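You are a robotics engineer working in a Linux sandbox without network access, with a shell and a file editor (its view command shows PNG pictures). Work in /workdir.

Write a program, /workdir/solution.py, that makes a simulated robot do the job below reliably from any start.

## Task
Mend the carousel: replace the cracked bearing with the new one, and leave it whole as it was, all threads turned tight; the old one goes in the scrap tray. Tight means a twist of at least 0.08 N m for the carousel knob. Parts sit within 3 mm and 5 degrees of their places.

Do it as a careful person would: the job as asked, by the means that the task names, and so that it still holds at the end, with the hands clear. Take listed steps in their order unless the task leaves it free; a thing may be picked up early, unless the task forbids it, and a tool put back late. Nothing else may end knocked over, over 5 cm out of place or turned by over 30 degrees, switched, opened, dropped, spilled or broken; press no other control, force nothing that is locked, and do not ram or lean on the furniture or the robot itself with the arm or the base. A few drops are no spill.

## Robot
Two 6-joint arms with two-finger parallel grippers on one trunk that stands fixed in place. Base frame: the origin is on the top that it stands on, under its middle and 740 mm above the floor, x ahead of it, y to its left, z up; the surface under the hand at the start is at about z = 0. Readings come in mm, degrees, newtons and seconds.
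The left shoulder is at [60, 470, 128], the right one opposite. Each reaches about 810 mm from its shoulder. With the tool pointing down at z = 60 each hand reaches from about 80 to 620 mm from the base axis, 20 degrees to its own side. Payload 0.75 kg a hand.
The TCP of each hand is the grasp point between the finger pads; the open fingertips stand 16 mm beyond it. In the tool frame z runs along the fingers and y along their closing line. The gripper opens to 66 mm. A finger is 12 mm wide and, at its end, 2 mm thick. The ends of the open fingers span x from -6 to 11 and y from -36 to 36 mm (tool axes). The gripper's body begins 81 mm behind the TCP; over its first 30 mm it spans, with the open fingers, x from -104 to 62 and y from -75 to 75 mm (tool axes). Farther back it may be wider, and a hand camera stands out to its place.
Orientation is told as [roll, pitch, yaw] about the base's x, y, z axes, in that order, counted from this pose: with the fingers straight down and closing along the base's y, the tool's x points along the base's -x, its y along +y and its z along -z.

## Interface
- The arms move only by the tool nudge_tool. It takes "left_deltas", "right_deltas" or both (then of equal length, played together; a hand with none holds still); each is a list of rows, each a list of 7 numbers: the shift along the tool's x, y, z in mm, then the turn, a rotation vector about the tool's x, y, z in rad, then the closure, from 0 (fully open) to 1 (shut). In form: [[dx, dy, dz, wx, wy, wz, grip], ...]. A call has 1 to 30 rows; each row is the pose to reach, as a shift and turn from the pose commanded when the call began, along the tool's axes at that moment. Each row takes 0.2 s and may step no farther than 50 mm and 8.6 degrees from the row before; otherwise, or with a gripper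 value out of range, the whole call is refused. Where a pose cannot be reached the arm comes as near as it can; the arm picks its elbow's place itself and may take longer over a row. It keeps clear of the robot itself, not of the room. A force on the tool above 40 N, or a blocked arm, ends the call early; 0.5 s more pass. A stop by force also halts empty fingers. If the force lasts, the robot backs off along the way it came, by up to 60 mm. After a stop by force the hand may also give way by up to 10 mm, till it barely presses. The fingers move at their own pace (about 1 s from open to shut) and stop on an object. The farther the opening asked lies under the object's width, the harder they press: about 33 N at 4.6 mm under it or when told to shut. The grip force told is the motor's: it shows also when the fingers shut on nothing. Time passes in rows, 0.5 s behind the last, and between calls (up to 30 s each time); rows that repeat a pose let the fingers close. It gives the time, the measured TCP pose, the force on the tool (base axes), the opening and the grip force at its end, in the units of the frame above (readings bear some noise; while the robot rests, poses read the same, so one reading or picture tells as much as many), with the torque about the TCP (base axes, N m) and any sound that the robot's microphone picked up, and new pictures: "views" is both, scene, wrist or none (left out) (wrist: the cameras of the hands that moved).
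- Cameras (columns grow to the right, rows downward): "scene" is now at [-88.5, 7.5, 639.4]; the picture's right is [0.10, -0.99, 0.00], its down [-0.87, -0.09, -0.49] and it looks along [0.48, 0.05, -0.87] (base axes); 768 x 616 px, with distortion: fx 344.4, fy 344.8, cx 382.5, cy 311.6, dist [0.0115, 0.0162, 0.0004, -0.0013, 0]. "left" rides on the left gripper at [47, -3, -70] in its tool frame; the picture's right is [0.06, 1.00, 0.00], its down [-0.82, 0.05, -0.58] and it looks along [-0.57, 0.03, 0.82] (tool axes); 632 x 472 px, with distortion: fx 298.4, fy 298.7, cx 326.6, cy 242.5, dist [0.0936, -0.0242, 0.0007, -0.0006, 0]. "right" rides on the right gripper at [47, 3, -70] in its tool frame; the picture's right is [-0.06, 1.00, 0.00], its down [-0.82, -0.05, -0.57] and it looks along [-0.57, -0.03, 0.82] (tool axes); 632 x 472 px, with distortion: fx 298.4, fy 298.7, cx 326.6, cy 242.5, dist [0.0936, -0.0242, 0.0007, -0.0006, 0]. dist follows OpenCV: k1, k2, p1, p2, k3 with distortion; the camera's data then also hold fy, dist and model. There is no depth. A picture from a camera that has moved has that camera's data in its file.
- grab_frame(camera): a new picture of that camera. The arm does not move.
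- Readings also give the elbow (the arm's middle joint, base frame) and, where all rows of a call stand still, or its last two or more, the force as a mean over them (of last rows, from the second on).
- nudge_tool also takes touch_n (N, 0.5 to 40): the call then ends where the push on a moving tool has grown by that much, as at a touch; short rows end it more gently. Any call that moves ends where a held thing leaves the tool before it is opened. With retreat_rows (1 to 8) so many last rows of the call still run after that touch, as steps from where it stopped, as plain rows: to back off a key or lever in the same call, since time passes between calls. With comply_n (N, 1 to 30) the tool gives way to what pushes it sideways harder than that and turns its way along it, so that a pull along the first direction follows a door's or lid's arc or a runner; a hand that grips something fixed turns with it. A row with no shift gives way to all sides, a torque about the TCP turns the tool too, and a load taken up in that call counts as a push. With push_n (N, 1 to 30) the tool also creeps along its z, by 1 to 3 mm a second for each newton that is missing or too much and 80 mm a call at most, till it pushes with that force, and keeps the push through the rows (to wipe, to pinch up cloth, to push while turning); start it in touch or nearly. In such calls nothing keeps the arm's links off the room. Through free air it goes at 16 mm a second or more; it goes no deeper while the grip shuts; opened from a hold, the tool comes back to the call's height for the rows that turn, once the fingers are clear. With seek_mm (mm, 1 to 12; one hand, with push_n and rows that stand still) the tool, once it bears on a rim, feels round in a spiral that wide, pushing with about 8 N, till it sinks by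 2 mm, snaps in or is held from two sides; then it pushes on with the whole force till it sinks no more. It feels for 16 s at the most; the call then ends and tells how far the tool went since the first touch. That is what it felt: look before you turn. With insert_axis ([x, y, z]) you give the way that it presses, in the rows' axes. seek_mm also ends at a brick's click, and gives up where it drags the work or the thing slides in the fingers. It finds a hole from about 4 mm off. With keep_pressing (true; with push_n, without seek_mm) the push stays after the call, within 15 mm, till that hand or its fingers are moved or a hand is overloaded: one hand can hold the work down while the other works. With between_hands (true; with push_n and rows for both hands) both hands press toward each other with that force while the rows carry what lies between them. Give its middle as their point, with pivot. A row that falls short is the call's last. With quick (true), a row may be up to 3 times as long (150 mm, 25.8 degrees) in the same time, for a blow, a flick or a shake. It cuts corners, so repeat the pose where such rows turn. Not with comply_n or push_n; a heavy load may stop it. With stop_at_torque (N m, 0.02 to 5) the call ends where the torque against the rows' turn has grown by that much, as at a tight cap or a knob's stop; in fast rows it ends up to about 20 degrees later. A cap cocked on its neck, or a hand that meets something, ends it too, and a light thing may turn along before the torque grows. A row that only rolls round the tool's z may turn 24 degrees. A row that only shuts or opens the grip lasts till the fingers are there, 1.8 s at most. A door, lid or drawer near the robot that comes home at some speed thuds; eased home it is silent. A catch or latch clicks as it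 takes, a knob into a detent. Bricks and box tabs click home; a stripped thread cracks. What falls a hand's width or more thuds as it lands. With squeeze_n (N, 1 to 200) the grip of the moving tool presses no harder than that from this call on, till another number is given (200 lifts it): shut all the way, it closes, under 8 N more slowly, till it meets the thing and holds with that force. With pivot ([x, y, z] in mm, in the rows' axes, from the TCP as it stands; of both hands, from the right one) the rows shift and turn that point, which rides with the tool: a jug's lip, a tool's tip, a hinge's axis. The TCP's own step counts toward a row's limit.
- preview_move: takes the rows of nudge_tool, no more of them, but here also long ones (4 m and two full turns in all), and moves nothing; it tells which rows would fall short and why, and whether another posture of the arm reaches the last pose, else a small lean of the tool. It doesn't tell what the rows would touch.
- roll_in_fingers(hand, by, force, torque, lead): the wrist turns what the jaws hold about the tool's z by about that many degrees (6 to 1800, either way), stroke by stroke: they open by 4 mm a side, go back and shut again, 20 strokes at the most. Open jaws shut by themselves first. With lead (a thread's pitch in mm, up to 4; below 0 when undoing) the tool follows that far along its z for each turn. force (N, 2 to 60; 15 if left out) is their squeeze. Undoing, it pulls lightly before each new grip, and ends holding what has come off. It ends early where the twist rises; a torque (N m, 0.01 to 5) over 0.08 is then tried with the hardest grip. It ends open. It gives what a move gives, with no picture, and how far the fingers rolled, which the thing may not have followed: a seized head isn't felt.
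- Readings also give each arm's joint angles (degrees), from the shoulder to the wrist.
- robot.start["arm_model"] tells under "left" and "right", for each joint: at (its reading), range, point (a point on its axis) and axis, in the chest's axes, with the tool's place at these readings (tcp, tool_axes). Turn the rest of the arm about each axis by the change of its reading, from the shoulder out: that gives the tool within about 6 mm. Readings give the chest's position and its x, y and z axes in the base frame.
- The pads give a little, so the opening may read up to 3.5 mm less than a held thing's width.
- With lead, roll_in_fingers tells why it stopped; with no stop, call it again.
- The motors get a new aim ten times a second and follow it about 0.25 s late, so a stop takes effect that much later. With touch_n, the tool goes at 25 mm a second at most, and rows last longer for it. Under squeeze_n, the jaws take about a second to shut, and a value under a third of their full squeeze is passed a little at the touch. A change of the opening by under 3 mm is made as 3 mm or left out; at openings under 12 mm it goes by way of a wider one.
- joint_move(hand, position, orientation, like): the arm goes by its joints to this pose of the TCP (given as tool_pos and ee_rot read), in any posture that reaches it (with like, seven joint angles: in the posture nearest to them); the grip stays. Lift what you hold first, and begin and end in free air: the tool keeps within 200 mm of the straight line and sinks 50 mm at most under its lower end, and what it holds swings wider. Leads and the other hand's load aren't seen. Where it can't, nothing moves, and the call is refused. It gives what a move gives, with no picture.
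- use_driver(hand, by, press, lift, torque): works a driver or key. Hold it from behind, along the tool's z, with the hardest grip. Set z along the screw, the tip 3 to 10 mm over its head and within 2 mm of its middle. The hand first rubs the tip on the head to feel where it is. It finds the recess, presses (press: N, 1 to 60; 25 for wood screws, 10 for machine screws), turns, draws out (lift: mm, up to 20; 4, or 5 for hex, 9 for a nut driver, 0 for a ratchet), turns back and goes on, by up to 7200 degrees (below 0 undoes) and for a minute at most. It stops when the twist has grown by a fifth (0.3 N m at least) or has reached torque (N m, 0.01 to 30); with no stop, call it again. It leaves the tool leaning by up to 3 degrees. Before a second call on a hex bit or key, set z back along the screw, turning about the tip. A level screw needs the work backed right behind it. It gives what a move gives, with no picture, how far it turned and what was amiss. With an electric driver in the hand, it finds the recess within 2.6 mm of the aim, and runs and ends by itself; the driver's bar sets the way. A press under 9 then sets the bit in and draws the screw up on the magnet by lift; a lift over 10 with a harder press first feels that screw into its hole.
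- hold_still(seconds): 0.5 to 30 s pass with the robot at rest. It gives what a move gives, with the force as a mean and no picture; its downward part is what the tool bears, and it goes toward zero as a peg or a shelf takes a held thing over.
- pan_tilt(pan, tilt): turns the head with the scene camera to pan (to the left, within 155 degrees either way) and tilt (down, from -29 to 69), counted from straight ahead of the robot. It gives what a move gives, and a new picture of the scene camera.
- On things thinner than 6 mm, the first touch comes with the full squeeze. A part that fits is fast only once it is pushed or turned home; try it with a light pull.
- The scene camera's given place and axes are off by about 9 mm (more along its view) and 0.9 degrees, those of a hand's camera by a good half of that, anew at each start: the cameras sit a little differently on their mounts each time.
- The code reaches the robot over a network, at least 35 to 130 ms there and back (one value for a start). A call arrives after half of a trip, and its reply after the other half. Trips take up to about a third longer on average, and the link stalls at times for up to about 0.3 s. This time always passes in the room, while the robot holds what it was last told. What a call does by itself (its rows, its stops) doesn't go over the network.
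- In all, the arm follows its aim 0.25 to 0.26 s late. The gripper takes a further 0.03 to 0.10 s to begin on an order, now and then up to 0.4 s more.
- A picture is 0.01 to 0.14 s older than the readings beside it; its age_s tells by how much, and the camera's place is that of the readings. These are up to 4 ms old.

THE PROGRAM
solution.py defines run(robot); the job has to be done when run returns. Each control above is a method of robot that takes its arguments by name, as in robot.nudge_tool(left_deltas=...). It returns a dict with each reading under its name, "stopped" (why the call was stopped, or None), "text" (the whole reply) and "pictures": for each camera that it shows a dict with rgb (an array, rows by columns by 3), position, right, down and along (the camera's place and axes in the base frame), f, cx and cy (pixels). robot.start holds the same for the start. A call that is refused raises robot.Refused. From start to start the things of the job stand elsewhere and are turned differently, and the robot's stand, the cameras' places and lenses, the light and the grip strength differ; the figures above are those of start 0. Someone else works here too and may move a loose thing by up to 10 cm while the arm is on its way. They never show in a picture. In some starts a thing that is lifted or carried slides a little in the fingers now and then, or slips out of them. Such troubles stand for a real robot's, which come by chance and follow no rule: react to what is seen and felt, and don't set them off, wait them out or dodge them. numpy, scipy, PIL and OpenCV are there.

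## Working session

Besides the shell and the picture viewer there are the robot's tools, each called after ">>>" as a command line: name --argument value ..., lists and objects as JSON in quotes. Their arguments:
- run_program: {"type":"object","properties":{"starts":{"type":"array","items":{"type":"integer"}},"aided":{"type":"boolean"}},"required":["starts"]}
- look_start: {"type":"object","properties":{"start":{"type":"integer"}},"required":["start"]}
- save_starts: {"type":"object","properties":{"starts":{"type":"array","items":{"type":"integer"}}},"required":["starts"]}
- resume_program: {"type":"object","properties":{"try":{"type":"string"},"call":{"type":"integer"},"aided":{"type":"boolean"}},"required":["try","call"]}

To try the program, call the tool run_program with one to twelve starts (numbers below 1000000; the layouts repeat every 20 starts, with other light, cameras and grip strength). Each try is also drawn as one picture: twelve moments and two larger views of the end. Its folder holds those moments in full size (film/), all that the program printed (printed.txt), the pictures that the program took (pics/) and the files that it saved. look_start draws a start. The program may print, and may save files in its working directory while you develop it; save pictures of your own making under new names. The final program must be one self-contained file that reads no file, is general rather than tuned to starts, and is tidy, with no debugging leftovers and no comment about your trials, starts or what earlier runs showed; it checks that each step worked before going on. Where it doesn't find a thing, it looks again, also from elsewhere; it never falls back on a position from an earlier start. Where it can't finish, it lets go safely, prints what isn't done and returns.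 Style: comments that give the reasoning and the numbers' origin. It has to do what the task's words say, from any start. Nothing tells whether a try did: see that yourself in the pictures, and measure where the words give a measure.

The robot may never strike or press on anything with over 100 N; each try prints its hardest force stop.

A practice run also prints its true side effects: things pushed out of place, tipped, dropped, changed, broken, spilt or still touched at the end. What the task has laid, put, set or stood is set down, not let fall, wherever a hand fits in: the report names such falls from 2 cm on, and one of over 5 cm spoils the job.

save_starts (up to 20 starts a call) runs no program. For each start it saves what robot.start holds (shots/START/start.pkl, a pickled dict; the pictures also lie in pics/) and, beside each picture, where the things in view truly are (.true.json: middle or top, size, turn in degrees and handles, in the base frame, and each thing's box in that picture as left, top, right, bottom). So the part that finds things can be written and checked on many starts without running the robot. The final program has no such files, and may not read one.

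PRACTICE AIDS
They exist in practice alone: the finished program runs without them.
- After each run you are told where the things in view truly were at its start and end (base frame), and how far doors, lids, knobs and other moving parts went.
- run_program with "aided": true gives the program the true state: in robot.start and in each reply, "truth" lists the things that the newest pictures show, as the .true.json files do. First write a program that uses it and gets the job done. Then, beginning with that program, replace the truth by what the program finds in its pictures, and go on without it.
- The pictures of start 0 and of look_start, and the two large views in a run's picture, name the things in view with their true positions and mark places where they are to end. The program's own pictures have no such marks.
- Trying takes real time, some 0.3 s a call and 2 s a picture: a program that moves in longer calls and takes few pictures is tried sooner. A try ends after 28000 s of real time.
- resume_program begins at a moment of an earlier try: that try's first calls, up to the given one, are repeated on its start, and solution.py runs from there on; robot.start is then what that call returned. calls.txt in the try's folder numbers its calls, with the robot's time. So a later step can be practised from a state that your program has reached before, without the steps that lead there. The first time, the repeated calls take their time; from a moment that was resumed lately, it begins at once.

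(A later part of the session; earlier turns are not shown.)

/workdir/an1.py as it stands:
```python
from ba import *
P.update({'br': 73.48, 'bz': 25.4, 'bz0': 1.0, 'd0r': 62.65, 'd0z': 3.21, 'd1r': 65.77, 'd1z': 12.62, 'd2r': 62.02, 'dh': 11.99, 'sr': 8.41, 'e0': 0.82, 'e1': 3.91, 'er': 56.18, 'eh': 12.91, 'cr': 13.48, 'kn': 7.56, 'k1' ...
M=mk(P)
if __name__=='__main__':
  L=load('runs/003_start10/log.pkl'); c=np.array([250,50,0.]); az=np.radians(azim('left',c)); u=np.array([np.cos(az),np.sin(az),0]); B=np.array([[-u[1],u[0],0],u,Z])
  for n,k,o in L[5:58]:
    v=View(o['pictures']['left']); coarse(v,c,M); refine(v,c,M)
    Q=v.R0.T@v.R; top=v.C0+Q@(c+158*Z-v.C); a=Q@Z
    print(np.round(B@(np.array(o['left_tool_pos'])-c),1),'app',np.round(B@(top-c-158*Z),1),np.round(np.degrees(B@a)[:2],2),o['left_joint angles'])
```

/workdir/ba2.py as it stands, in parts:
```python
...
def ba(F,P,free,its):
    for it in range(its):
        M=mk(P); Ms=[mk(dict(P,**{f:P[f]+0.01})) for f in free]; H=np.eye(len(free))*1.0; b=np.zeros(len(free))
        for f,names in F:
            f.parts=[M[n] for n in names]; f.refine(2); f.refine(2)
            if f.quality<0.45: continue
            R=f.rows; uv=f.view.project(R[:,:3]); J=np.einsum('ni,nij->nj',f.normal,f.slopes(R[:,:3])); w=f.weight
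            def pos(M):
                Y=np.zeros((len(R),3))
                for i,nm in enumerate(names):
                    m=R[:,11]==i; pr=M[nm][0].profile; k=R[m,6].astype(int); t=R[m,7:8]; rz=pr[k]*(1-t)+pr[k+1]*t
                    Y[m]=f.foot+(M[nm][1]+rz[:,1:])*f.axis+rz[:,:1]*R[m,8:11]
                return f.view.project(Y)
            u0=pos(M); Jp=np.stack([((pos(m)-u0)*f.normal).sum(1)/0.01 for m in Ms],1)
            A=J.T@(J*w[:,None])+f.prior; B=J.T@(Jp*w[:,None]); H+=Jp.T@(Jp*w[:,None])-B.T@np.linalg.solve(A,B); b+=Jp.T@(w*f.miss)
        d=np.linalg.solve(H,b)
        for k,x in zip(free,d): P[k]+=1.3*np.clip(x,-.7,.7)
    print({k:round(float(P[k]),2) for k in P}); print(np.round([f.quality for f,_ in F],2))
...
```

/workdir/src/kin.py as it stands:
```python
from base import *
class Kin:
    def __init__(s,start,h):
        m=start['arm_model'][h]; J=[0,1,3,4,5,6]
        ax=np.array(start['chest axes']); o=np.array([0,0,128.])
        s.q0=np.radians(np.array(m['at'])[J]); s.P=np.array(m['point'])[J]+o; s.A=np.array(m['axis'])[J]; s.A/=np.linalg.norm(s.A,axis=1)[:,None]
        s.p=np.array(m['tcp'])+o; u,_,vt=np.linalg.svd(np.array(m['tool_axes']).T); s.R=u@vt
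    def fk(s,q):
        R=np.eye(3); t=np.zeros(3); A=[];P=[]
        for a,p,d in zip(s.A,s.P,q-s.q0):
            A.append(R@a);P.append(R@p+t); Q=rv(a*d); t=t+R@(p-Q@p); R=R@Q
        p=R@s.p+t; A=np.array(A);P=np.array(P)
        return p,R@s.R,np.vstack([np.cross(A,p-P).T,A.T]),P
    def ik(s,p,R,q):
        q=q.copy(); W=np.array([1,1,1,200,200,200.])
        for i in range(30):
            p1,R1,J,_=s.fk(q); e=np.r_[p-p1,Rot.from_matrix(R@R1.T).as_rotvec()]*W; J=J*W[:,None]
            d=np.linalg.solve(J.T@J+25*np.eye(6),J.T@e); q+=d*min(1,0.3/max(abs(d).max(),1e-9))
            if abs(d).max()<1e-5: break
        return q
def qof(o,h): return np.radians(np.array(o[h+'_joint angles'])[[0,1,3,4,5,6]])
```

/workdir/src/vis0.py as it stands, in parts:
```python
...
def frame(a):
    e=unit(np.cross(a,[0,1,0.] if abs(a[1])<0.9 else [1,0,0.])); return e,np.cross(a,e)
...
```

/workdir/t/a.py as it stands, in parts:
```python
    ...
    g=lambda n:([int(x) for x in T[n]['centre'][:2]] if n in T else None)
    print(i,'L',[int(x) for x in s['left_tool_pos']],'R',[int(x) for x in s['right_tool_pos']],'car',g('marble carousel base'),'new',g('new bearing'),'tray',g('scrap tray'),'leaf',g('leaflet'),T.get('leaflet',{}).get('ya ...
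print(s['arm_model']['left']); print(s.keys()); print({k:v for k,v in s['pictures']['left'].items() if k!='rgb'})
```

```bash
cd /workdir && mkdir -p old && cp final/*.py old/ && cat > final/a_geometry.py <<'E'
import cv2
import numpy as np
from scipy.optimize import least_squares
from scipy.spatial.transform import Rotation

# ---------------------------------------------------------------- geometry

X, Y, UP = np.eye(3)
TOOL_DOWN = np.diag([-1.0, 1.0, -1.0])  # the tool's axes at roll = pitch = yaw = 0


def norm(v):
    return float(np.linalg.norm(v))


def unit(v):
    return v / np.maximum(np.linalg.norm(v, axis=-1, keepdims=True), 1e-12)


def turn(rotvec):
    return cv2.Rodrigues(np.asarray(rotvec, float))[0]


def turn_onto(a, b):
    """The smallest turn that takes direction a to direction b."""
    w = np.cross(a, b)
    return turn(unit(w) * np.arctan2(norm(w), a @ b))


def angle_between(a, b):
    return float(np.degrees(np.arctan2(norm(np.cross(a, b)), a @ b)))


def level(v):
    return v * [1, 1, 0]


def heading(azimuth):
    return np.array([np.cos(azimuth), np.sin(azimuth), 0.0])


def nearest_rotation(M):
    u, _, vt = np.linalg.svd(np.asarray(M, float))
    return u @ vt


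class Pose:
    """A place p and axes R (as columns). A part's pose is its foot, with its axis as the third."""

    def __init__(self, p, R=np.eye(3)):
        self.p, self.R = np.array(p, float), np.array(R, float)
        self.axis = self.R[:, 2]

    def __matmul__(self, other):
        return Pose(self.out_of(other.p), self.R @ other.R)

    def __add__(self, shift):
        return Pose(self.p + shift, self.R)

    def out_of(self, points):
        return self.p + points @ self.R.T

    def into(self, points):
        return (points - self.p) @ self.R

    def inverse(self):
        return Pose(-self.p @ self.R, self.R.T)

    def raised(self, height):
        return self + height * self.axis

    def moved(self, change):
        return Pose(self.p + change[:3], turn(change[3:]) @ self.R)

    def way_to(self, other):
        """The shift and the turn that lead to the other pose."""
        return np.r_[other.p - self.p, Rotation.from_matrix(other.R @ self.R.T).as_rotvec()]

    def way_to_axis(self, other):
        """The same for a round part, whose turn about its own axis does not matter."""
        return self.way_to(Pose(other.p, turn_onto(self.axis, other.axis) @ self.R))


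def spread_of(shift, tilt, axes=np.eye(3)):
    """The covariance of a pose that is off by shift (mm) along and tilt (degrees) about these axes."""
    both = np.kron(np.eye(2), axes)
    return both @ np.diag(np.r_[np.ones(3) * shift, np.ones(3) * np.radians(tilt)] ** 2) @ both.T
E
cat > final/b_shapes.py <<'E'


# ---------------------------------------------------------------- the things of the job

class Turned:
    """A round part. Its profile is a list of (radius, height) from the foot out, up and in again.

    rims: the profile's corners that show as a line even within the outline. faint: those that never do.
    """

    def __init__(self, profile, rims=(), faint=()):
        self.profile, self.rims, self.faint = np.array(profile, float), rims, faint
        self.radius, self.height = self.profile.max(0)
        d = unit(np.diff(self.profile, axis=0))
        self.normals = np.c_[d[:, 1], -d[:, 0]]

    def contour(self, eye, spacing):
        """Points on the lines that the part shows to an eye, and the lines' directions there."""
        out, toward = max(np.hypot(eye[0], eye[1]), 1e-6), np.arctan2(eye[1], eye[0])
        found = []

        def faces_eye(k, angles):
            r, h = self.profile[k]
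            return self.normals[k] @ [out * np.cos(angles) - r, np.full(len(angles), eye[2] - h)] > 0

        for k, normal in enumerate(self.normals):
            (r0, h0), (r1, h1) = self.profile[k:k + 2]
            before = self.normals[max(k - 1, 0)]
            if k not in self.faint and before[0] * normal[1] - before[1] * normal[0] > 0:
                angles = np.linspace(0, 2 * np.pi, max(16, int(2 * np.pi * r0 / spacing)), endpoint=False)
                below, above = faces_eye(k - 1, angles), faces_eye(k, angles)
                angles = toward + angles[(below | above) if k in self.rims else (below ^ above)]
                u = np.c_[np.cos(angles), np.sin(angles), 0 * angles]
                found.append(np.c_[r0 * u + h0 * UP, np.cross(UP, u)])
            if normal[0] > 0.3:
                graze = (r0 - normal[1] / normal[0] * (eye[2] - h0)) / out
                for side in (-1, 1) if abs(graze) < 0.97 else ():
                    u = heading(toward + side * np.arccos(graze))
                    found.append(line_points(r0 * u + h0 * UP, r1 * u + h1 * UP, spacing))
        return np.vstack(found)

    def hides(self, eye, points):
        """For each point, whether the part stands between it and the eye."""
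        reach = np.linalg.norm(points - eye, axis=1)
        ray = (points - eye) / reach[:, None]
        rise = ray[:, 2] + 1e-9
        a, b, c = (ray[:, :2] ** 2).sum(1), ray[:, :2] @ eye[:2], eye[:2] @ eye[:2]
        hidden = np.zeros(len(points), bool)
        profile = self.profile - [0.05, 0]  # shrunk by a hair, so that the part does not hide its own outline
        for (r0, h0), (r1, h1) in zip(profile, profile[1:]):
            if h0 == h1:
                t = (h0 - eye[2]) / rise
                rr = a * t * t + 2 * b * t + c
                hidden |= (t > 0) & (t < reach - 1.5) & (rr >= min(r0, r1) ** 2) & (rr <= max(r0, r1) ** 2)
                continue
            slope = (r1 - r0) / (h1 - h0)
            g, m = r0 + slope * (eye[2] - h0), slope * rise
            qa, qb = a - m * m + 1e-12, b - g * m
            root = qb * qb - qa * (c - g * g)
            for side in (-1, 1):
                t = (side * np.sqrt(np.maximum(root, 0)) - qb) / qa
                h = eye[2] + t * rise
                hidden |= (root > 0) & (t > 0) & (t < reach - 1.5) & (h >= min(h0, h1)) & (h <= max(h0, h1))
        return hidden


class Edges:
    """A thing that is known by straight edges: (from, to, the side that it shows to, or zeros for all)."""

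    def __init__(self, edges):
        self.edges = np.array(edges, float)
        self.radius = np.linalg.norm(self.edges[:, :2, :2], axis=2).max()
        self.height = self.edges[:, :2, 2].max()

    def contour(self, eye, spacing):
        return np.vstack([line_points(a, b, spacing) for a, b, side in self.edges if side @ (eye - a) >= 0])

    def hides(self, eye, points):
        return np.zeros(len(points), bool)


def line_points(a, b, spacing):
    n = int(norm(b - a) / spacing + 0.5)
    return np.c_[a + np.outer((np.arange(n) + 0.5) / max(n, 1), b - a), np.tile(unit(b - a), (n, 1))]


def ring(radius, height):
    return Turned([(BORE, 0), (radius, 0), (radius, height), (BORE, height), (BORE, 0)], rims=(2, 3))


def tray_shape(length, width, height, corner):
    """The rim and the near foot of an open box, without its rounded corners."""
    edges = []
    for out, far, half in ((X, length, width), (-X, length, width), (Y, width, length), (-Y, width, length)):
        middle, along = out * far / 2, np.cross(UP, out) * (half / 2 - corner)
        edges += [(middle - along + height * UP, middle + along + height * UP, 0 * out),
                  (middle - along, middle + along, out)]
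    return Edges(edges)


def fingertips(opening):
    """The outline of both fingers' ends as the hand's camera sees it, in the tool's frame."""
    lines = FINGER_LINES + [0, opening / 2, 0]
    return Edges([(a * [1, side, 1], b * [1, side, 1], 0 * UP) for a, b in lines for side in (-1, 1)])


BORE = 4.6
FINGER_LINES = np.array([[(7.8, 2, 16), (11.5, 7, 1)], [(7.8, 0.5, 16), (-2.8, 0, 16)], [(-2.8, 0, 16), (-8.5, 0, -1)]])
E
cat > final/c_view.py <<'E'


# ---------------------------------------------------------------- seeing

class View:
    """A picture and the pose of its camera (axes: right, down, along)."""

    def __init__(self, picture):
        self.rgb = np.ascontiguousarray(picture["rgb"][:, :, :3])
        axes = nearest_rotation([picture["right"], picture["down"], picture["along"]])
        self.camera = Pose(picture["position"], axes.T)
        self.focal = np.array([picture["f"], picture.get("fy", picture["f"])], float)
        self.centre = np.array([picture["cx"], picture["cy"]], float)
        self.dist = np.array(picture.get("dist", np.zeros(5)), float)
        # The lens blurs light, not grey values: only in linear light does an edge keep its place.
        self.light = cv2.GaussianBlur((self.rgb.astype(np.float32) / 255) ** 2.2, (0, 0), 0.7)
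        self.free = np.zeros(self.rgb.shape[:2], np.uint8)  # 1 where the robot is not in the way
        self.free[4:-4, 4:-4] = 1
        self.maps = []

    def project(self, points):
        c = self.camera.into(points)
        x, y = np.moveaxis(np.clip(c[..., :2] / np.maximum(c[..., 2:], 1), -30, 30), -1, 0)
        k1, k2, p1, p2, k3 = self.dist
        r2 = np.minimum(x * x + y * y, 2.5)  # the lens's formula holds only as far as the corners
        gain = 1 + r2 * (k1 + r2 * (k2 + r2 * k3))
        return self.centre + self.focal * np.stack([x * gain + 2 * p1 * x * y + p2 * (r2 + 2 * x * x),
                                                    y * gain + 2 * p2 * x * y + p1 * (r2 + 2 * y * y)], -1)

    def at_height(self, pixels, z):
        matrix = np.array([[self.focal[0], 0, self.centre[0]], [0, self.focal[1], self.centre[1]], [0, 0, 1]])
        xy = cv2.undistortPoints(np.asarray(pixels, float).reshape(-1, 1, 2), matrix, self.dist).reshape(-1, 2)
        rays = np.c_[xy, np.ones(len(xy))] @ self.camera.R.T
        return self.camera.p + rays * ((z - self.camera.p[2]) / np.minimum(rays[:, 2:], -1e-3))

    def sample(self, image, pixels, how=cv2.INTER_LINEAR):
        return cv2.remap(image, np.ascontiguousarray(pixels, np.float32), None, how, borderMode=cv2.BORDER_REPLICATE)

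    def shows(self, points):
        return self.sample(self.free, self.project(points)[:, None], cv2.INTER_NEAREST)[:, 0] > 0

    def block(self, corners, margin):
        """Marks the convex body with these corners as in the way."""
        part = np.linspace(0, 1, 9)[:, None, None, None]
        points = (corners[:, None] * part + corners[None] * (1 - part)).reshape(-1, 3)
        points = points[self.camera.into(points)[:, 2] > 8]
        if len(points):
            hull = cv2.convexHull(np.round(self.project(points)).astype(np.int32))
            cv2.fillConvexPoly(self.free, hull, 0)
            cv2.polylines(self.free, [hull], True, 0, 2 * margin)

    def edges(self, pixels, normals, reach):
        """The likeliest edge within reach of each pixel along its normal: its offset and its contrast."""
        steps = np.arange(-reach - 1.5, reach + 1.6, 0.5)
        along = np.c_[normals[:, 1], -normals[:, 0]][:, None]
        line = pixels[:, None] + steps[:, None] * normals[:, None]
        light = sum(self.sample(self.light, line + s * along) for s in (-1, 0, 1)) / 3
        slope = np.linalg.norm(light[:, 2:] - light[:, :-2], axis=2)
        left, mid, right = slope[:, :-2], slope[:, 1:-1], slope[:, 2:]
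        # Grain grows with the root of the light, so that is what a slope is measured against.
        contrast = 100 * mid / np.sqrt(light[:, 2:-2].mean(2) + 0.01) * ((mid > left) & (mid >= right))
        offset = steps[2:-2] + 0.25 * (left - right) / np.minimum(left - 2 * mid + right, -1e-9)
        best = (np.minimum(contrast, 15) * np.exp(-(steps[2:-2] / reach) ** 2)).argmax(1)
        rows = np.arange(len(best))
        return np.clip(offset[rows, best], -reach, reach), contrast[rows, best]

    def match(self, pixels, normals, reach):
        """For every shift within reach, the share of an outline that then lies on edges running its way."""
        pad = 250
        if not self.maps:
            grey = cv2.GaussianBlur(np.sqrt(self.light + 0.01), (0, 0), 0.7)
            gx, gy = cv2.Sobel(grey, -1, 1, 0), cv2.Sobel(grey, -1, 0, 1)
            slopes = [np.linalg.norm(gx * np.cos(a) + gy * np.sin(a), axis=2) for a in np.arange(8) * np.pi / 8]
            for k in range(8):
                # Strong edges count no more than clear ones; what is hidden counts a little.
                m = cv2.GaussianBlur(np.clip((slopes[k] - slopes[k - 4]) / 0.15, 0, 1).astype(np.float32), (0, 0), 0.8)
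                self.maps.append(np.pad(np.where(self.free > 0, m, 0.25), pad, constant_values=0.25))
        ways = np.round(np.arctan2(normals[:, 1], normals[:, 0]) * 8 / np.pi).astype(int) % 8
        corners, size = np.round(pixels).astype(int) + pad - reach, 2 * reach + 1
        return sum(self.maps[k][y:y + size, x:x + size] for (x, y), k in zip(corners, ways)) / len(ways)


class Fit:
    """Lays the outline of shapes that share one axis on the edges in a picture.

    stack: (shape, height of its foot). pose: a guess. spread: the covariance of that guess.
    others: (shape, pose) of what may stand in front. The results are pose, quality (the share of the
    outline that lies on edges) and weight (the inverse covariance that the picture alone gives).
    """

    def __init__(self, view, stack, pose, spread, others=()):
        self.view, self.stack, self.pose, self.others = view, stack, pose, list(others)
        self.prior, self.moved = np.linalg.inv(spread), np.zeros(6)
        self.weight, self.quality = np.zeros((6, 6)), 0.0
        self.search(spread)
        for reach in (5, 4, 3, 2, 2):
            self.refine(reach)

    def outline(self):
        """The visible points of the outline, about three pixels apart, their pixels and normals."""
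        view, eye = self.view, self.view.camera.p
        bodies = [(shape, self.pose.raised(h)) for shape, h in self.stack]
        rows = []
        for shape, pose in bodies:
            contour = shape.contour(pose.into(eye), 3 * norm(pose.raised(shape.height / 2).p - eye) / view.focal[0])
            rows.append(np.c_[pose.out_of(contour[:, :3]), contour[:, 3:] @ pose.R.T])
        rows = np.vstack(rows)
        rows = rows[view.shows(rows[:, :3])]
        for shape, pose in bodies + self.others:
            rows = rows[~shape.hides(pose.into(eye), pose.into(rows[:, :3]))]
        pixels = view.project(rows[:, :3])
        along = unit(view.project(rows[:, :3] + 0.1 * rows[:, 3:]) - pixels)
        return rows[:, :3], pixels, np.c_[-along[:, 1], along[:, 0]]

    def slopes(self, points):
        """How the points' pixels change with a shift and with a turn about the foot."""
        pixels = self.view.project(points)
        shift = np.stack([self.view.project(points + 0.01 * e) - pixels for e in np.eye(3)], -1) / 0.01
        return np.concatenate([shift, np.cross((points - self.pose.p)[:, None], shift)], -1)

    def move(self, change):
        self.pose = self.pose.moved(change)
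        self.moved += change

    def search(self, spread):
        """Tries all likely shifts and sizes of the outline in the picture, and moves to the best."""
        points, pixels, normals = self.outline()
        if len(points) < 15:
            return
        slopes = self.slopes(points)
        scatter = slopes.mean(0) @ spread @ slopes.mean(0).T + 4 * np.eye(2)
        reach = int(min(3 * np.sqrt(scatter.diagonal().max()), 120))
        shifts = np.stack(np.meshgrid(*[np.arange(-reach, reach + 1)] * 2), -1)
        unlikely = np.einsum("ijk,kl,ijl->ij", shifts, np.linalg.inv(scatter), shifts)
        sight, arms = points.mean(0) - self.view.camera.p, pixels - pixels.mean(0)
        size = min(np.sqrt(sight @ spread[:3, :3] @ sight) / (sight @ sight), 0.12)
        best = (-np.inf, 0 * arms)
        for s in np.linspace(-2, 2, 2 * min(int(size * np.linalg.norm(arms, axis=1).mean()), 6) + 3):
            score = self.view.match(pixels + arms * s * size, normals, reach) - 0.01 * (unlikely + s * s)
            if score.max() > best[0]:
                best = (score.max(), arms * s * size + shifts.reshape(-1, 2)[score.argmax()])
        J = slopes.reshape(-1, 6)
        self.move(np.linalg.solve(J.T @ J / len(points) + self.prior, J.T @ best[1].ravel() / len(points)))

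    def refine(self, reach):
        points, pixels, normals = self.outline()
        self.quality = 0.0
        if len(points) < 15:
            return
        offset, contrast = self.view.edges(pixels, normals, reach)
        J = np.einsum("ni,nij->nj", normals, self.slopes(points))
        change = np.zeros(6)
        for _ in range(5):
            # Neighbouring points err alike, so each counts as if it were off by a whole pixel.
            trust = np.clip((contrast - 1) / 5, 0, 1) / (1 + ((offset - J @ change) / (0.3 * reach)) ** 2) ** 2
            self.weight = J.T @ (J * trust[:, None])
            change = np.linalg.solve(self.weight + self.prior, J.T @ (trust * offset) - self.prior @ self.moved)
        self.move(change)
        self.quality = float(np.mean((abs(offset - J @ change) < 0.8) & (contrast > 2.5)))
E
cat > dev.py <<'E'
import glob,pickle,json,sys,time,numpy as np,cv2
np.set_printoptions(precision=2,suppress=True,linewidth=220)
def src(upto='z'):
    return ''.join(open(f).read() for f in sorted(glob.glob('/workdir/final/*.py')) if f.split('/')[-1][0]<=upto)
def load(f):
    L=pickle.load(open(f,'rb'))
    for n,k,o in L:
        for p in o.get('pictures',{}).values():
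            if p['rgb'].ndim<3: p['rgb']=cv2.imdecode(p['rgb'],1)[:,:,::-1].copy()
    return L
def overlay(v,fits,sc=2,mask=True,crop=None,flip=False):
    im=v.rgb[:,:,::-1].copy()
    if mask: im[(v.free==0),0]=np.minimum(im[(v.free==0),0].astype(int)+30,255)
    im=cv2.resize(im,None,fx=sc,fy=sc,interpolation=cv2.INTER_CUBIC); U=[]
    for f in fits:
        P,uv,n=f.outline()
        if len(P)==0: continue
        off,c=v.edges(uv,n,2); U.append(uv)
        for q,o,cc in zip(uv,off,c):
            cv2.circle(im,(int(round(((q[0]+.5)*sc-.5)*16)),int(round(((q[1]+.5)*sc-.5)*16))),10,(0,255,0) if abs(o)<0.8 and cc>2.5 else (0,0,255),-1,cv2.LINE_AA,4)
    if crop and U:
        U=np.vstack(U); c=(U.min(0)+U.max(0))/2*sc; x=int(np.clip(c[0]-crop[0]/2,0,max(im.shape[1]-crop[0],0))); y=int(np.clip(c[1]-crop[1]/2,0,max(im.shape[0]-crop[1],0))); im=im[y:y+crop[1],x:x+crop[0]]
    return np.ascontiguousarray(im[::-1,::-1] if flip else im)
def label(im,s): cv2.putText(im,s,(3,14),0,0.5,(0,255,255),1); return im
def grid(ims,cols,path='/workdir/v/a.png'):
    H=max(i.shape[0] for i in ims);W=max(i.shape[1] for i in ims)
    ims=[cv2.copyMakeBorder(np.ascontiguousarray(i),0,H-i.shape[0],0,W-i.shape[1],0) for i in ims]
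    while len(ims)%cols: ims.append(ims[0]*0)
    cv2.imwrite(path,np.vstack([np.hstack(ims[i:i+cols]) for i in range(0,len(ims),cols)]))
def shot(i):
    s=pickle.load(open(f'/workdir/shots/{i}/start.pkl','rb')); T={}
    for f in glob.glob(f'/workdir/shots/{i}/pics/*.true.json'):
        for t in json.load(open(f))['things']: T[t['name']]=t
    return s,T
def ba(fits,P,mk,free,its,minq=0.45,prior=1.0):
    """fits: [(Fit,key)]; mk(P,key)->stack. Adjusts shape parameters."""
    from scipy.spatial import cKDTree
    for it in range(its):
        H=np.eye(len(free))*prior; b=np.zeros(len(free))
        for f,key in fits:
            f.stack=mk(P,key); f.refine(2); f.refine(2)
            if f.quality<minq: continue
            X,uv,n=f.outline(); off,c=f.view.edges(uv,n,2); w=np.clip((c-1)/5,0,1)/(1+(off/0.7)**2)**2
            J=np.einsum('ni,nij->nj',n,f.slopes(X)); Jp=np.zeros((len(uv),len(free))); st=f.stack
            for j,k in enumerate(free):
                f.stack=mk(dict(P,**{k:P[k]+0.02}),key)
                if all(np.array_equal(getattr(a[0],'profile',getattr(a[0],'edges',0)),getattr(b_[0],'profile',getattr(b_[0],'edges',0))) for a,b_ in zip(st,f.stack)): continue
                _,u2,_=f.outline(); d,i=cKDTree(u2).query(uv); Jp[:,j]=np.where(d<0.2,((u2[i]-uv)*n).sum(1)/0.02,0)
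            f.stack=st
            A=J.T@(J*w[:,None])+f.prior; B=J.T@(Jp*w[:,None]); H+=Jp.T@(Jp*w[:,None])-B.T@np.linalg.solve(A,B); b+=Jp.T@(w*off)
        d=np.linalg.solve(H,b)
        for k,x in zip(free,d): P[k]+=1.2*np.clip(x,-.7,.7)
    print({k:round(float(P[k]),2) for k in free}); print(np.round([f.quality for f,_ in fits],2))
E
cat > t/fing.py <<'E'
from dev import *
exec(src('c'))
def tool(o,h): return Pose(o[h+'_tool_pos'],Rotation.from_euler('xyz',o[h+'_ee_rot'],degrees=True).as_matrix()@TOOL_DOWN)
P=dict(ax=7.8,ay=2,a2x=11.5,a2y=7,by=0.5,b2x=-8.5,bx=-2.8,ex=7.8)
def mk(P,key):
    global FINGER_LINES
    FINGER_LINES=np.array([[(P['ax'],P['ay'],16),(P['a2x'],P['a2y'],1)],[(7.8,P['by'],16),(-2.8,0,16)],[(P['bx'],0,16),(P['b2x'],0,-1)]])
    return [(fingertips(66),0)]
F=[]
for i in range(20):
    s,T=shot(i)
    for h in ('left','right'):
        v=View(s['pictures'][h]); v.camera=tool(s,h).inverse()@v.camera
        f=Fit(v,mk(P,0),Pose([0,0,0]),spread_of(5,0.5)); F.append((f,0))
print(np.round([f.quality for f,_ in F],2))
ba(F,P,mk,['ay','a2x','a2y','by','b2x'],25,0.3,0.3)
A=np.array([f.moved*[1,1,1,57,57,57] for f,_ in F]); print(A.mean(0),A.std(0)); print(A[20:22])
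sys.path[:0]=['exp','src']
grid([overlay(f.view,[f],2)[260:620,150:1150] for f,_ in F[:3]],1)
E
./py t/fing.py
```

```text
[0.5  0.5  0.6  0.55 0.55 0.53 0.54 0.5  0.44 0.71 0.5  0.53 0.44 0.48 0.37 0.58 0.55 0.62 0.53 0.52 0.62 0.54 0.49 0.39 0.53 0.49 0.54 0.52 0.41 0.61 0.53 0.47 0.64 0.46 0.44 0.57 0.5  0.52 0.54 0.55]
{'ay': -0.52, 'a2x': 10.86, 'a2y': 6.05, 'by': 0.06, 'b2x': -5.79}
[0.98 0.97 0.99 0.97 0.97 0.99 0.97 0.98 0.92 0.96 0.9  0.98 0.97 1.   0.59 0.96 0.97 0.92 0.95 0.94 0.94 0.96 0.59 0.96 0.96 0.97 0.99 0.97 0.96 0.97 0.98 0.4  0.93 0.94 0.96 0.94 0.99 0.99 0.96 0.96]
[ 3.11  0.25  2.03  0.    0.   -0.02] [4.22 2.67 5.26 0.27 0.1  0.29]
[[ 7.71 -1.36 -3.81 -0.07 -0.01  0.26]
 [ 4.25  1.14  2.04 -0.06 -0.    0.17]]
```

View /workdir/v/a.png

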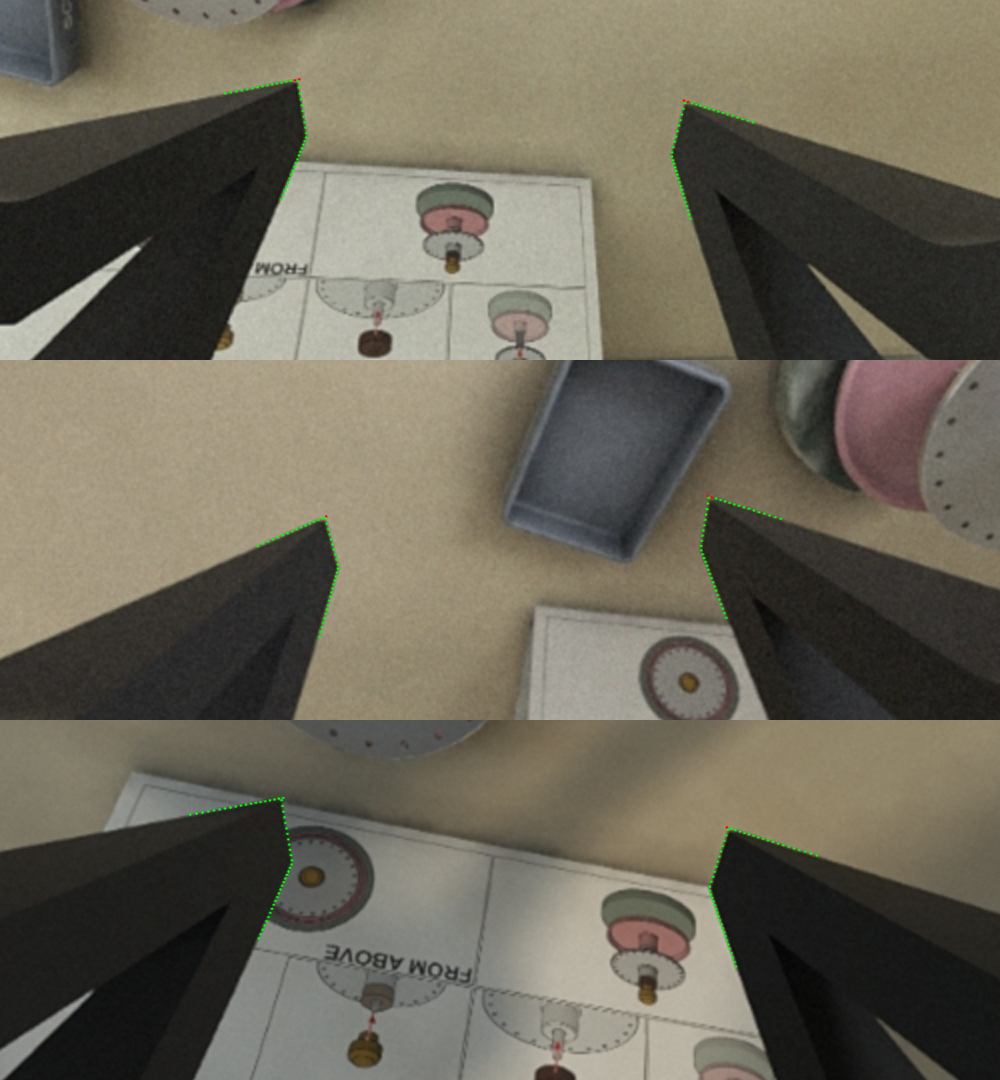

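```bash
cd /workdir && cat > t/fing.py <<'E'
from dev import *
exec(src('c'))
def tool(o,h): return Pose(o[h+'_tool_pos'],Rotation.from_euler('xyz',o[h+'_ee_rot'],degrees=True).as_matrix()@TOOL_DOWN)
P=dict(hw=5.4,a2x=11,a2y=6.2,b2x=-5.8)
def mk(P,key):
    global FINGER_LINES
    q=[(P['a2x'],P['a2y'],1),(2.5+P['hw'],0,16),(2.5-P['hw'],0,16),(P['b2x'],0,-1)]
    FINGER_LINES=np.array(list(zip(q,q[1:])))
    return [(fingertips(66),0)]
F=[]
for i in range(20):
    s,T=shot(i)
    for h in ('left','right'):
        v=View(s['pictures'][h]); v.camera=tool(s,h).inverse()@v.camera
        f=Fit(v,mk(P,0),Pose([0,0,0]),spread_of(5,0.5)); F.append((f,0))
print(np.round([f.quality for f,_ in F],2))
ba(F,P,mk,list(P),15,0.3,0.3)
A=np.array([f.moved*[1,1,1,57,57,57] for f,_ in F]); print(A.mean(0),A.std(0)); print(A[20:22]); print(np.median(A[::2],0),np.median(A[1::2],0))
E
./py t/fing.py
```

```text
[0.98 0.97 0.98 0.98 0.97 0.98 0.98 0.98 0.93 0.97 0.91 0.98 0.97 1.   0.66 0.98 0.98 0.95 0.95 0.94 0.95 0.98 0.74 0.96 0.98 0.99 0.99 0.97 0.98 0.98 0.98 0.41 0.98 0.96 0.97 0.98 0.99 0.96 0.98 0.97]
{'hw': 5.26, 'a2x': 10.91, 'a2y': 6.17, 'b2x': -5.74}
[0.99 0.97 1.   0.99 0.97 0.99 0.98 0.99 0.93 0.98 0.91 0.99 0.99 1.   0.54 0.98 0.99 0.95 0.95 0.95 0.96 0.98 0.76 0.96 0.97 0.99 1.   0.98 0.98 0.98 0.99 0.42 0.95 0.96 0.98 0.97 1.   1.   0.98 0.97]
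[ 3.1   0.25  1.82 -0.03  0.01  0.01] [4.27 2.47 5.12 0.25 0.11 0.27]
[[ 7.65 -1.37 -3.86 -0.09  0.    0.25]
 [ 4.18  1.15  1.97 -0.07  0.01  0.17]]
[ 4.61  0.53  1.69 -0.21  0.    0.04] [ 3.97  0.58  2.31  0.04  0.02 -0.05]
```

```bash
cd /workdir && python - <<'E'
s=open('final/b_shapes.py').read()
s=s[:s.index('def fingertips')]+'''def fingertips(opening):
    """The outline of both fingers' ends as the hand's camera sees it, in the tool's frame."""
    corners = np.array([(10.9, 6.2, 1), (7.75, 0, 16), (-2.75, 0, 16), (-5.75, 0, -1)]) + Y * opening / 2
    return Edges([(a * [1, side, 1], b * [1, side, 1], 0 * UP) for a, b in zip(corners, corners[1:]) for side in (-1, 1)])


# All sizes in mm, as measured in close pictures of the parts.
BORE = 4.6
BASE = Turned([(0, 0), (74.8, 0), (74.4, 24.3), (73.7, 24.9), (13, 24.9), (13, 32), (4, 32), (4, 147.4), (2.9, 148.4),
               (2.9, 156.8), (1.8, 158), (0, 158)], rims=(5,), faint=(1, 7, 9))
BEARING = ring(17.9, 16)
DISH = Turned([(BORE, 0), (18, 0), (63, 2.95), (66.05, 12), (62.5, 12), (58, 5), (12.6, 4), (12.6, 30), (BORE, 30), (BORE, 0)],
              rims=(2, 3, 4, 7, 8))
SPACER = ring(8.9, 34)
DISC = Turned([(BORE, 0), (56.5, 0.5), (56.5, 3.6), (13, 3.6), (13, 24), (BORE, 24), (BORE, 0)], rims=(1, 2, 4, 5))
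COLLAR = ring(13.9, 12)
KNOB = Turned([(3, 0), (7.95, 0), (7.95, 10.2), (13.4, 11.85), (13.4, 21.9), (9.25, 26), (0, 26)])
TRAY = tray_shape(120, 90, 30, corner=9)
WHOLE = [(BASE, 0), (BEARING, 32), (DISH, 48), (SPACER, 78), (DISC, 112), (COLLAR, 136), (KNOB, 149)]
'''
open('final/b_shapes.py','w').write(s)
E
cat > final/d_arm.py <<'E'


# ---------------------------------------------------------------- an arm

class Trouble(Exception):
    """A step did not work."""


TCP = Pose([0, 0, 0])
JOINTS = [0, 1, 3, 4, 5, 6]  # the readings list seven joints; the third is not fitted to these arms
FULL_OPENING = 66.0
FINGERTIP = np.array([2.5, 0, 16])
# The corners of a body that encloses one finger, from its inner face.
FINGER = np.array([(7.8, 0, 16), (-2.8, 0, 16), (7.8, 2, 16), (-2.8, 2, 16), (29, 24, -48), (-16, 0, -48),
                   (-16, 0, -70), (-16, 24, -70), (29, 24, -70)])


class Arm:
    """Moves an arm in true coordinates.

    The true joints differ from the read ones by offsets, which are learnt from the hand's camera. The read
    joints trail the command by their sag and, in the way that they last moved, by their friction (play);
    both are learnt from the readings and added to the command.
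    """

    def __init__(self, robot, hand):
        self.robot, self.hand = robot, hand
        model = robot.start["arm_model"][hand]
        chest = Pose(robot.start["chest position"], nearest_rotation(robot.start["chest axes"]).T)
        self.at, self.range = np.radians(model["at"])[JOINTS], np.radians(model["range"])[JOINTS]
        self.pivots = chest.out_of(np.array(model["point"])[JOINTS])
        self.axes = unit(np.array(model["axis"])[JOINTS]) @ chest.R.T
        self.home = chest @ Pose(model["tcp"], nearest_rotation(model["tool_axes"]).T)
        self.shoulder = self.pivots[1]
        self.offsets = np.zeros(6)
        self.lag = np.radians([[0, -0.8, -0.4, 0, -0.45, 0], [0.35, 0.47, 0.5, 0.25, 0.17, 0.3]]).T  # sag, play
        self.lag_spread = np.tile(np.diag(np.radians([0.3, 0.1]) ** 2), (6, 1, 1))
        self.way, self.closure, self.command = np.zeros(6), 0.0, None
        self.take(robot.start)
        self.told_mount = self.forward(self.read).inverse() @ View(robot.start["pictures"][hand]).camera
        self.mount = self.told_mount
        self.sightings = []

    # Kinematics.

    def chain(self, joints):
        """The tool's pose at these joints, and each joint's axis and pivot."""
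        frame, axes, pivots = TCP, [], []
        for axis, pivot, angle in zip(self.axes, self.pivots, joints - self.at):
            axes.append(frame.R @ axis)
            pivots.append(frame.out_of(pivot))
            R = turn(axis * angle)
            frame = frame @ Pose(pivot - R @ pivot, R)
        return frame @ self.home, np.array(axes), np.array(pivots)

    def forward(self, joints):
        return self.chain(joints)[0]

    def inverse(self, target, near, held=TCP, spin=False):
        """The joints that bring a frame held in the tool to the target; with spin, turned any way about its axis.

        The two rolling joints of the wrist stay as near as they can to where they are asked, which settles
        the spin and keeps them calm where they line up.
        """
        joints, stay = near.copy(), np.diag([0, 0, 0, 4, 0, 4])
        for _ in range(40):
            tool, axes, pivots = self.chain(joints)
            pose = tool @ held
            miss = pose.way_to_axis(target) if spin else pose.way_to(target)
            turning = axes - spin * np.outer(axes @ pose.axis, pose.axis)
            J = np.vstack([np.cross(axes, pose.p - pivots).T, 200 * turning.T, stay])  # a radian counts as 200 mm
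            step = np.linalg.solve(J.T @ J + np.eye(6), J.T @ np.r_[miss[:3], 200 * miss[3:], stay @ (near - joints)])
            joints += step / max(1, abs(step).max() / 0.3)
            if abs(step).max() < 1e-5:
                break
        return joints

    def bearing_of(self, point):
        return np.arctan2(*(point - self.shoulder)[1::-1])

    def facing(self, point, tilt, roll=0.0):
        """A tool pose in the arm's own plane: fingers down, then raised outward by tilt, the camera underneath."""
        return Pose(point, turn(self.bearing_of(point) * UP) @ turn(-np.radians(tilt) * Y) @ TOOL_DOWN
                    @ turn(np.radians(roll) * UP))

    def solve(self, target, held=TCP, spin=False, roll=0.0):
        """True joints for a pose, the elbow up; None if it is out of reach."""
        swing = self.at[0] + self.axes[0, 2] * (self.bearing_of(target.p) - self.bearing_of(self.pivots[4]))
        near = np.r_[swing, np.radians([0, 70, 0, 70, roll * np.sign(self.axes[5] @ self.home.axis)])]
        joints = self.inverse(target, near, held, spin)
        miss = (self.forward(joints) @ held).way_to_axis(target)
        inside = abs(joints - self.offsets - self.range.mean(1)) < np.diff(self.range).ravel() / 2 - np.radians(3)
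        return joints if norm(miss[:3]) < 0.3 and norm(miss[3:]) < 0.005 and inside.all() else None

    # Readings.

    @property
    def joints(self):
        return self.read + self.offsets

    @property
    def tool(self):
        return self.forward(self.joints)

    def take(self, reply):
        """Keeps a reply's readings. The tool's pose is told more finely than the joints, so it refines them."""
        told = Pose(reply[self.hand + "_tool_pos"],
                    Rotation.from_euler("xyz", reply[self.hand + "_ee_rot"], degrees=True).as_matrix() @ TOOL_DOWN)
        self.read = self.inverse(told, np.radians(reply[self.hand + "_joint angles"])[JOINTS])
        self.opening = reply[self.hand + "_gripper_width"]
        self.force = np.array(reply[self.hand + "_ft_force"])
        return reply

    # Motion.

    def anchor(self, joints):
        """Goes to these joints by an absolute command, so that the command is known from then on."""
        command = self.forward(joints - self.offsets + self.lag[:, 0])
        like = np.zeros(7)
        like[JOINTS] = np.degrees(joints - self.offsets)
        angles = Rotation.from_matrix(command.R @ TOOL_DOWN).as_euler("xyz", degrees=True)
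        self.take(self.robot.joint_move(hand=self.hand, position=command.p.tolist(), orientation=angles.tolist(),
                                        like=like.tolist()))
        self.command = command

    def send(self, rows, **options):
        rows = [[*map(float, row), self.closure] for row in rows]
        return self.take(self.robot.nudge_tool(**{self.hand + "_deltas": rows}, **options))

    def play(self, aims):
        """Commands these read joints, one after the other."""
        for first in range(0, len(aims), 30):
            poses = [self.forward(aim) for aim in aims[first:first + 30]]
            stopped = self.send([TCP.way_to(self.command.inverse() @ pose) for pose in poses])["stopped"]
            self.command = poses[-1]
            if stopped:
                self.command = self.forward(self.read + self.lag[:, 0])
                raise Trouble(f"the {self.hand} arm was stopped: {stopped}")

    def go(self, end, step=35.0, free=True):
        """Moves to these true joints: straight in height and reach, on an arc about the shoulder."""
        if end is None:
            raise Trouble(f"a pose is out of the {self.hand} arm's reach")
        start, rest = self.joints, np.array([0, 1, 1, 1, 1, 1])
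        whole = self.tool.way_to(self.forward(end))
        turning = np.degrees(max(norm(whole[3:]), abs(end - start)[[0, 3, 5]].max()))
        count = int(np.ceil(1.6 * max(norm(whole[:3]) / step, turning / 6, 0.1)))
        a, b = self.forward(start * rest).p, self.forward(end * rest).p
        path = [start]
        for t in np.sin(np.arange(1, count + 1) / count * np.pi / 2) ** 2:  # easing in and out
            joints = start + t * (end - start)
            path.append(joints - joints * rest + self.inverse(Pose(a + t * (b - a), self.forward(joints * rest).R), joints * rest))
        self.follow(path, free)

    def follow(self, path, free):
        """Commands a path of true joints with sag and play added; in free air, learns from where it ends."""
        aims, mark = [], path[0]
        for joints in path[1:]:
            moving = abs(joints - mark) > np.radians(0.05)
            self.way = np.where(moving, np.sign(joints - mark), self.way)
            mark = np.where(moving, joints, mark)
            aims.append(joints - self.offsets + self.lag[:, 0] + self.lag[:, 1] * self.way)
        self.play(aims + aims[-1:])
        travel = np.ptp(path, axis=0)
        self.lag_spread[:, 0, 0] += (0.01 * travel[1:3].sum()) ** 2 + np.radians(0.02) ** 2
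        for j in np.flatnonzero(free & (travel > np.radians(0.4))):
            h, spread = np.array([1, self.way[j]]), self.lag_spread[j]
            gain = spread @ h / (h @ spread @ h + np.radians(0.03) ** 2)
            self.lag[j] += gain * (aims[-1][j] - self.read[j] - h @ self.lag[j])
            spread -= np.outer(gain, h @ spread)

    def settle(self, end, held=TCP, within=0.5):
        """Goes to these joints precisely. A joint sticks in steps under 0.2 degrees, so it takes a new run-up."""
        self.go(end)
        for _ in range(5):
            miss = (self.tool @ held).way_to_axis(self.forward(end) @ held)
            if norm(miss[:3] * [1, 1, 0.4]) < within and norm(miss[3:]) < np.radians(within):
                break
            again = abs(end - self.joints) > np.radians(0.04)
            way = np.where(self.way == 0, 1, self.way)
            back = np.where(again, np.radians(0.6) * way, 0)
            end_now = np.where(again, end, self.joints)
            self.follow([self.joints] + [end_now - back * t for t in (1, 1, 0.4, 0)], True)

    def open_to(self, opening, **options):
        self.closure = float(np.clip(1 - opening / FULL_OPENING, 0, 1))
        self.send([np.zeros(6)], **options)

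    # The hand's camera.

    def look(self):
        view = View(self.robot.grab_frame(camera=self.hand)["pictures"][self.hand])
        self.read = self.inverse(view.camera, self.read, self.told_mount)
        view.camera = self.tool @ self.mount
        for side in (-1, 1):
            view.block(self.tool.out_of((FINGER + Y * self.opening / 2) * [1, side, 1]), 3)
        return view

    def find_fingertips(self):
        """The camera sits some mm off its told place: the fingertips in its picture tell where."""
        view = View(self.robot.grab_frame(camera=self.hand)["pictures"][self.hand])
        view.camera = self.told_mount
        fit = Fit(view, [(fingertips(FULL_OPENING), 0)], TCP, spread_of(5, 0.5))
        self.first_mount = self.mount = fit.pose.inverse() @ self.told_mount
        return fit.quality > 0.85

    def calibrate(self, view, fit, expected):
        """Adds a sighting of the unmoved carousel, which stands upright on the table, and explains all sightings
        by joint offsets and the camera's turn. Returns the carousel's pose."""
        both = np.kron(np.eye(2), view.camera.R)
        spread = np.linalg.inv(fit.weight + np.linalg.inv(spread_of(50, 20))) + spread_of(0.4, 0.15)
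        self.sightings.append((self.read, view.camera.inverse() @ fit.pose,
                               np.linalg.cholesky(np.linalg.inv(both.T @ spread @ both)).T))
        # How far each unknown is likely to be off: the joints, the camera's shift and turn, the carousel.
        scale = np.r_[np.radians([0.7, 0.7, 1, 3, 3, 3]), MOUNT_SHIFT * np.ones(3), np.radians([0.6] * 3), 8, 8]

        def unpack(x):
            offsets, camera, shift = np.split(x * scale, [6, 12])
            mount = Pose(FINGERTIP).moved(camera) @ Pose(-FINGERTIP) @ self.first_mount
            return offsets, mount, Pose(level(expected.p) + np.r_[shift, 0])

        def misses(x):
            offsets, mount, carousel = unpack(x)
            return np.concatenate([x] + [root @ seen.way_to_axis((self.forward(read + offsets) @ mount).inverse() @ carousel)
                                         for read, seen, root in self.sightings])

        self.solution = least_squares(misses, np.zeros(14))
        self.offsets, self.mount, carousel = unpack(self.solution.x)
        return carousel


MOUNT_SHIFT = 0.4
E
cat > harness.py <<'E'


# ======== dev harness ========
import sys as _sys, pickle as _pickle, traceback as _tb, os as _os
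_sys.path.insert(0,'/workdir')
import dev as _dev
class Rec:
    def __init__(s,robot):
        s.r=robot; s.log=[('start',{},robot.start)]; s.last=robot.start; s.Refused=robot.Refused; s.start=robot.start; s.T={}; s.note(robot.start); s.n=0
    def note(s,o):
        for t in o.get('truth',[]) or []: s.T[t['name']]=t
    def __getattr__(s,n):
        f=getattr(s.r,n)
        def g(**k):
            o=f(**k); s.log.append((n,k,o)); s.note(o); s.n+=1
            if 'left_tool_pos' in o: s.last=o
            if o.get('stopped'): print('   [stop]',s.n,o['stopped'])
            for ln in o.get('text','').split('\n'):
                if 'sound' in ln.lower() or 'heard' in ln.lower(): print('   [snd]',s.n,ln)
            return o
        return g
    def true(s,nm):
        return [(t['centre'],t['yaw'],t['tilt']) for k,t in s.T.items() if nm in k and 'centre' in t]
    def save(s,name='log.pkl'):
        out=[]
        for n,k,o in s.log:
            o=dict(o)
            if 'pictures' in o:
                o['pictures']={c:dict(p,rgb=cv2.imencode('.png',p['rgb'][:,:,::-1])[1]) for c,p in o['pictures'].items()}
            out.append((n,k,o))
        _pickle.dump(out,open(name,'wb'))
E
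cat > exp/e6.py <<'E'
def run(robot):
    r=Rec(robot); LOG=[]
    _play=Arm.play
    def play(s,aims):
        r0=s.read.copy(); _play(s,aims); LOG.append((s.hand,r0,np.array(aims),s.read.copy(),s.way.copy()))
    Arm.play=play
    try:
        A={h:Arm(r,h) for h in ('left','right')}
        for a in A.values():
            a.anchor(a.solve(a.facing(np.array([290,a.shoulder[1],300]),0)))
            print(a.hand,a.find_fingertips(),a.mount.p-a.told_mount.p,np.degrees(a.joints))
        r.pan_tilt(pan=0,tilt=62)
        c0=Pose(level(np.array(r.T['marble carousel base']['centre'])))
        for a in A.values():
            c=c0; sp=spread_of(15,3)
            for back,z,tilt,roll in ((110,270,20,0),(90,200,45,0),(100,230,30,35),(100,230,30,-35),(0,250,0,0),(0,240,0,100),(0,240,0,-100),(0,250,0,0),(110,270,20,0)):
                q=a.solve(a.facing(c.p+z*UP-back*heading(a.bearing_of(c.p)),tilt,roll),roll=roll)
                if q is None: print('unreachable',back,z,tilt); continue
                a.go(q); r0=a.read.copy(); v=a.look(); f=Fit(v,WHOLE,c,sp)
                print(a.hand,back,z,tilt,roll,'q',round(f.quality,2),'moved',f.moved*[1,1,1,57,57,57],'err',np.degrees(a.joints-q),'creep',np.degrees(abs(a.read-r0).max()).round(3))
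                if f.quality>0.5: c=a.calibrate(v,f,c0); sp=spread_of(6,1.5)
            print(' offs',np.degrees(a.offsets),'x',a.solution.x,'cost',a.solution.cost,c.p)
            MS=globals()['MOUNT_SHIFT']; globals()['MOUNT_SHIFT']=5; a.sightings.pop(); a.calibrate(v,f,c0); print(' free mount',np.degrees(a.offsets),a.solution.x[6:9]*5,a.solution.cost); globals()['MOUNT_SHIFT']=MS;  a.sightings.pop(); a.calibrate(v,f,c0)
            rng=np.random.default_rng(1); p=c.p+230*UP; tilt=25 if a.hand=='left' else 42
            for i in range(10):
                d=rng.normal(size=3)*[10,10,6] if i%3==0 else d+rng.normal(size=3)*1.5
                q=a.solve(a.facing(p+d,tilt)); n=len(LOG); a.settle(q); print(' settle',len(LOG)-n,[round(norm((a.forward(l[3]+a.offsets).p-p-d)[:2]),1) for l in LOG[n:]],a.tool.p-p-d,np.degrees(a.joints-q))
            print(np.degrees(a.lag.T))
            a.go(a.solve(a.facing(np.array([330,a.shoulder[1],250]),42)))
            for z in (150,100,70,40,70,150):
                q=a.solve(a.facing(np.array([330,a.shoulder[1],z]),42)); a.go(q); print(' sing',z,np.degrees(a.joints),a.tool.way_to(a.forward(q))*[1,1,1,57,57,57])
            a.go(a.solve(a.facing(np.array([290,a.shoulder[1],300]),0)))
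    finally:
        r.save(); _pickle.dump(LOG,open('moves.pkl','wb'))
E
cat > build.sh <<'E'
#!/bin/bash
# build.sh [extra files...] : final modules (+ harness and extras for development)
cd /workdir; if [ $# -gt 0 ]; then cat final/*.py harness.py "$@" > solution.py; else cat final/*.py > solution.py; fi; python -c "import ast;ast.parse(open('solution.py').read())"
E
chmod +x build.sh; ./build.sh exp/e6.py; cat > t/a.py <<'E'
from dev import *
exec(src('d'))
class R: start=shot(10)[0]
for h in ('left','right'):
    a=Arm(R,h); print(np.degrees(a.read),a.tool.p,a.axes,a.told_mount.p); t=time.time()
    for p,tilt,roll in (([290,a.shoulder[1],300],0,0),([250,50,250],25,30),([250,50,250],0,100),([330,a.shoulder[1],40],42,0)):
        q=a.solve(a.facing(np.array(p),tilt,roll),roll=roll); print(q if q is None else np.degrees(q))
    print(time.time()-t)
E
./py t/a.py
```

```text
[ 61.1   23.74  47.73   0.03 109.81  60.66] [280.   71.5 274.3] [[ 0.    0.   -1.  ]
 [ 0.88  0.48  0.  ]
 [ 0.88  0.48  0.  ]
 [-0.46  0.83 -0.32]
 [ 0.88  0.48 -0.  ]
 [ 0.01 -0.02  1.  ]] [ 46.9   -2.7  -68.78]
[  0.   -22.74  98.85   0.   103.94  -0.05]
[ 65.67   3.32  85.34  -0.03  66.38 -30.03]
[  65.67   22.22   54.97   -0.05  102.8  -100.05]
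[ -0.   -18.71 162.74   0.02  -5.98  -0.07]
0.006658315658569336
[ 50.72  11.34  66.25   0.02 103.73  50.38] [ 316.9 -155.7  275.2] [[ 0.    0.    1.  ]
 [-0.77  0.63  0.  ]
 [-0.77  0.63  0.  ]
 [ 0.62  0.76  0.21]
 [-0.77  0.63  0.  ]
 [-0.01 -0.02 -1.  ]] [ 48.25   3.14 -69.5 ]
[ -0.01 -22.76  98.85   0.01 103.96  -0.06]
[69.91 23.35 56.82  0.03 74.88 29.94]
None
[ -0.02 -18.74 162.74  -0.07  -5.96   0.01]
0.013102054595947266
```

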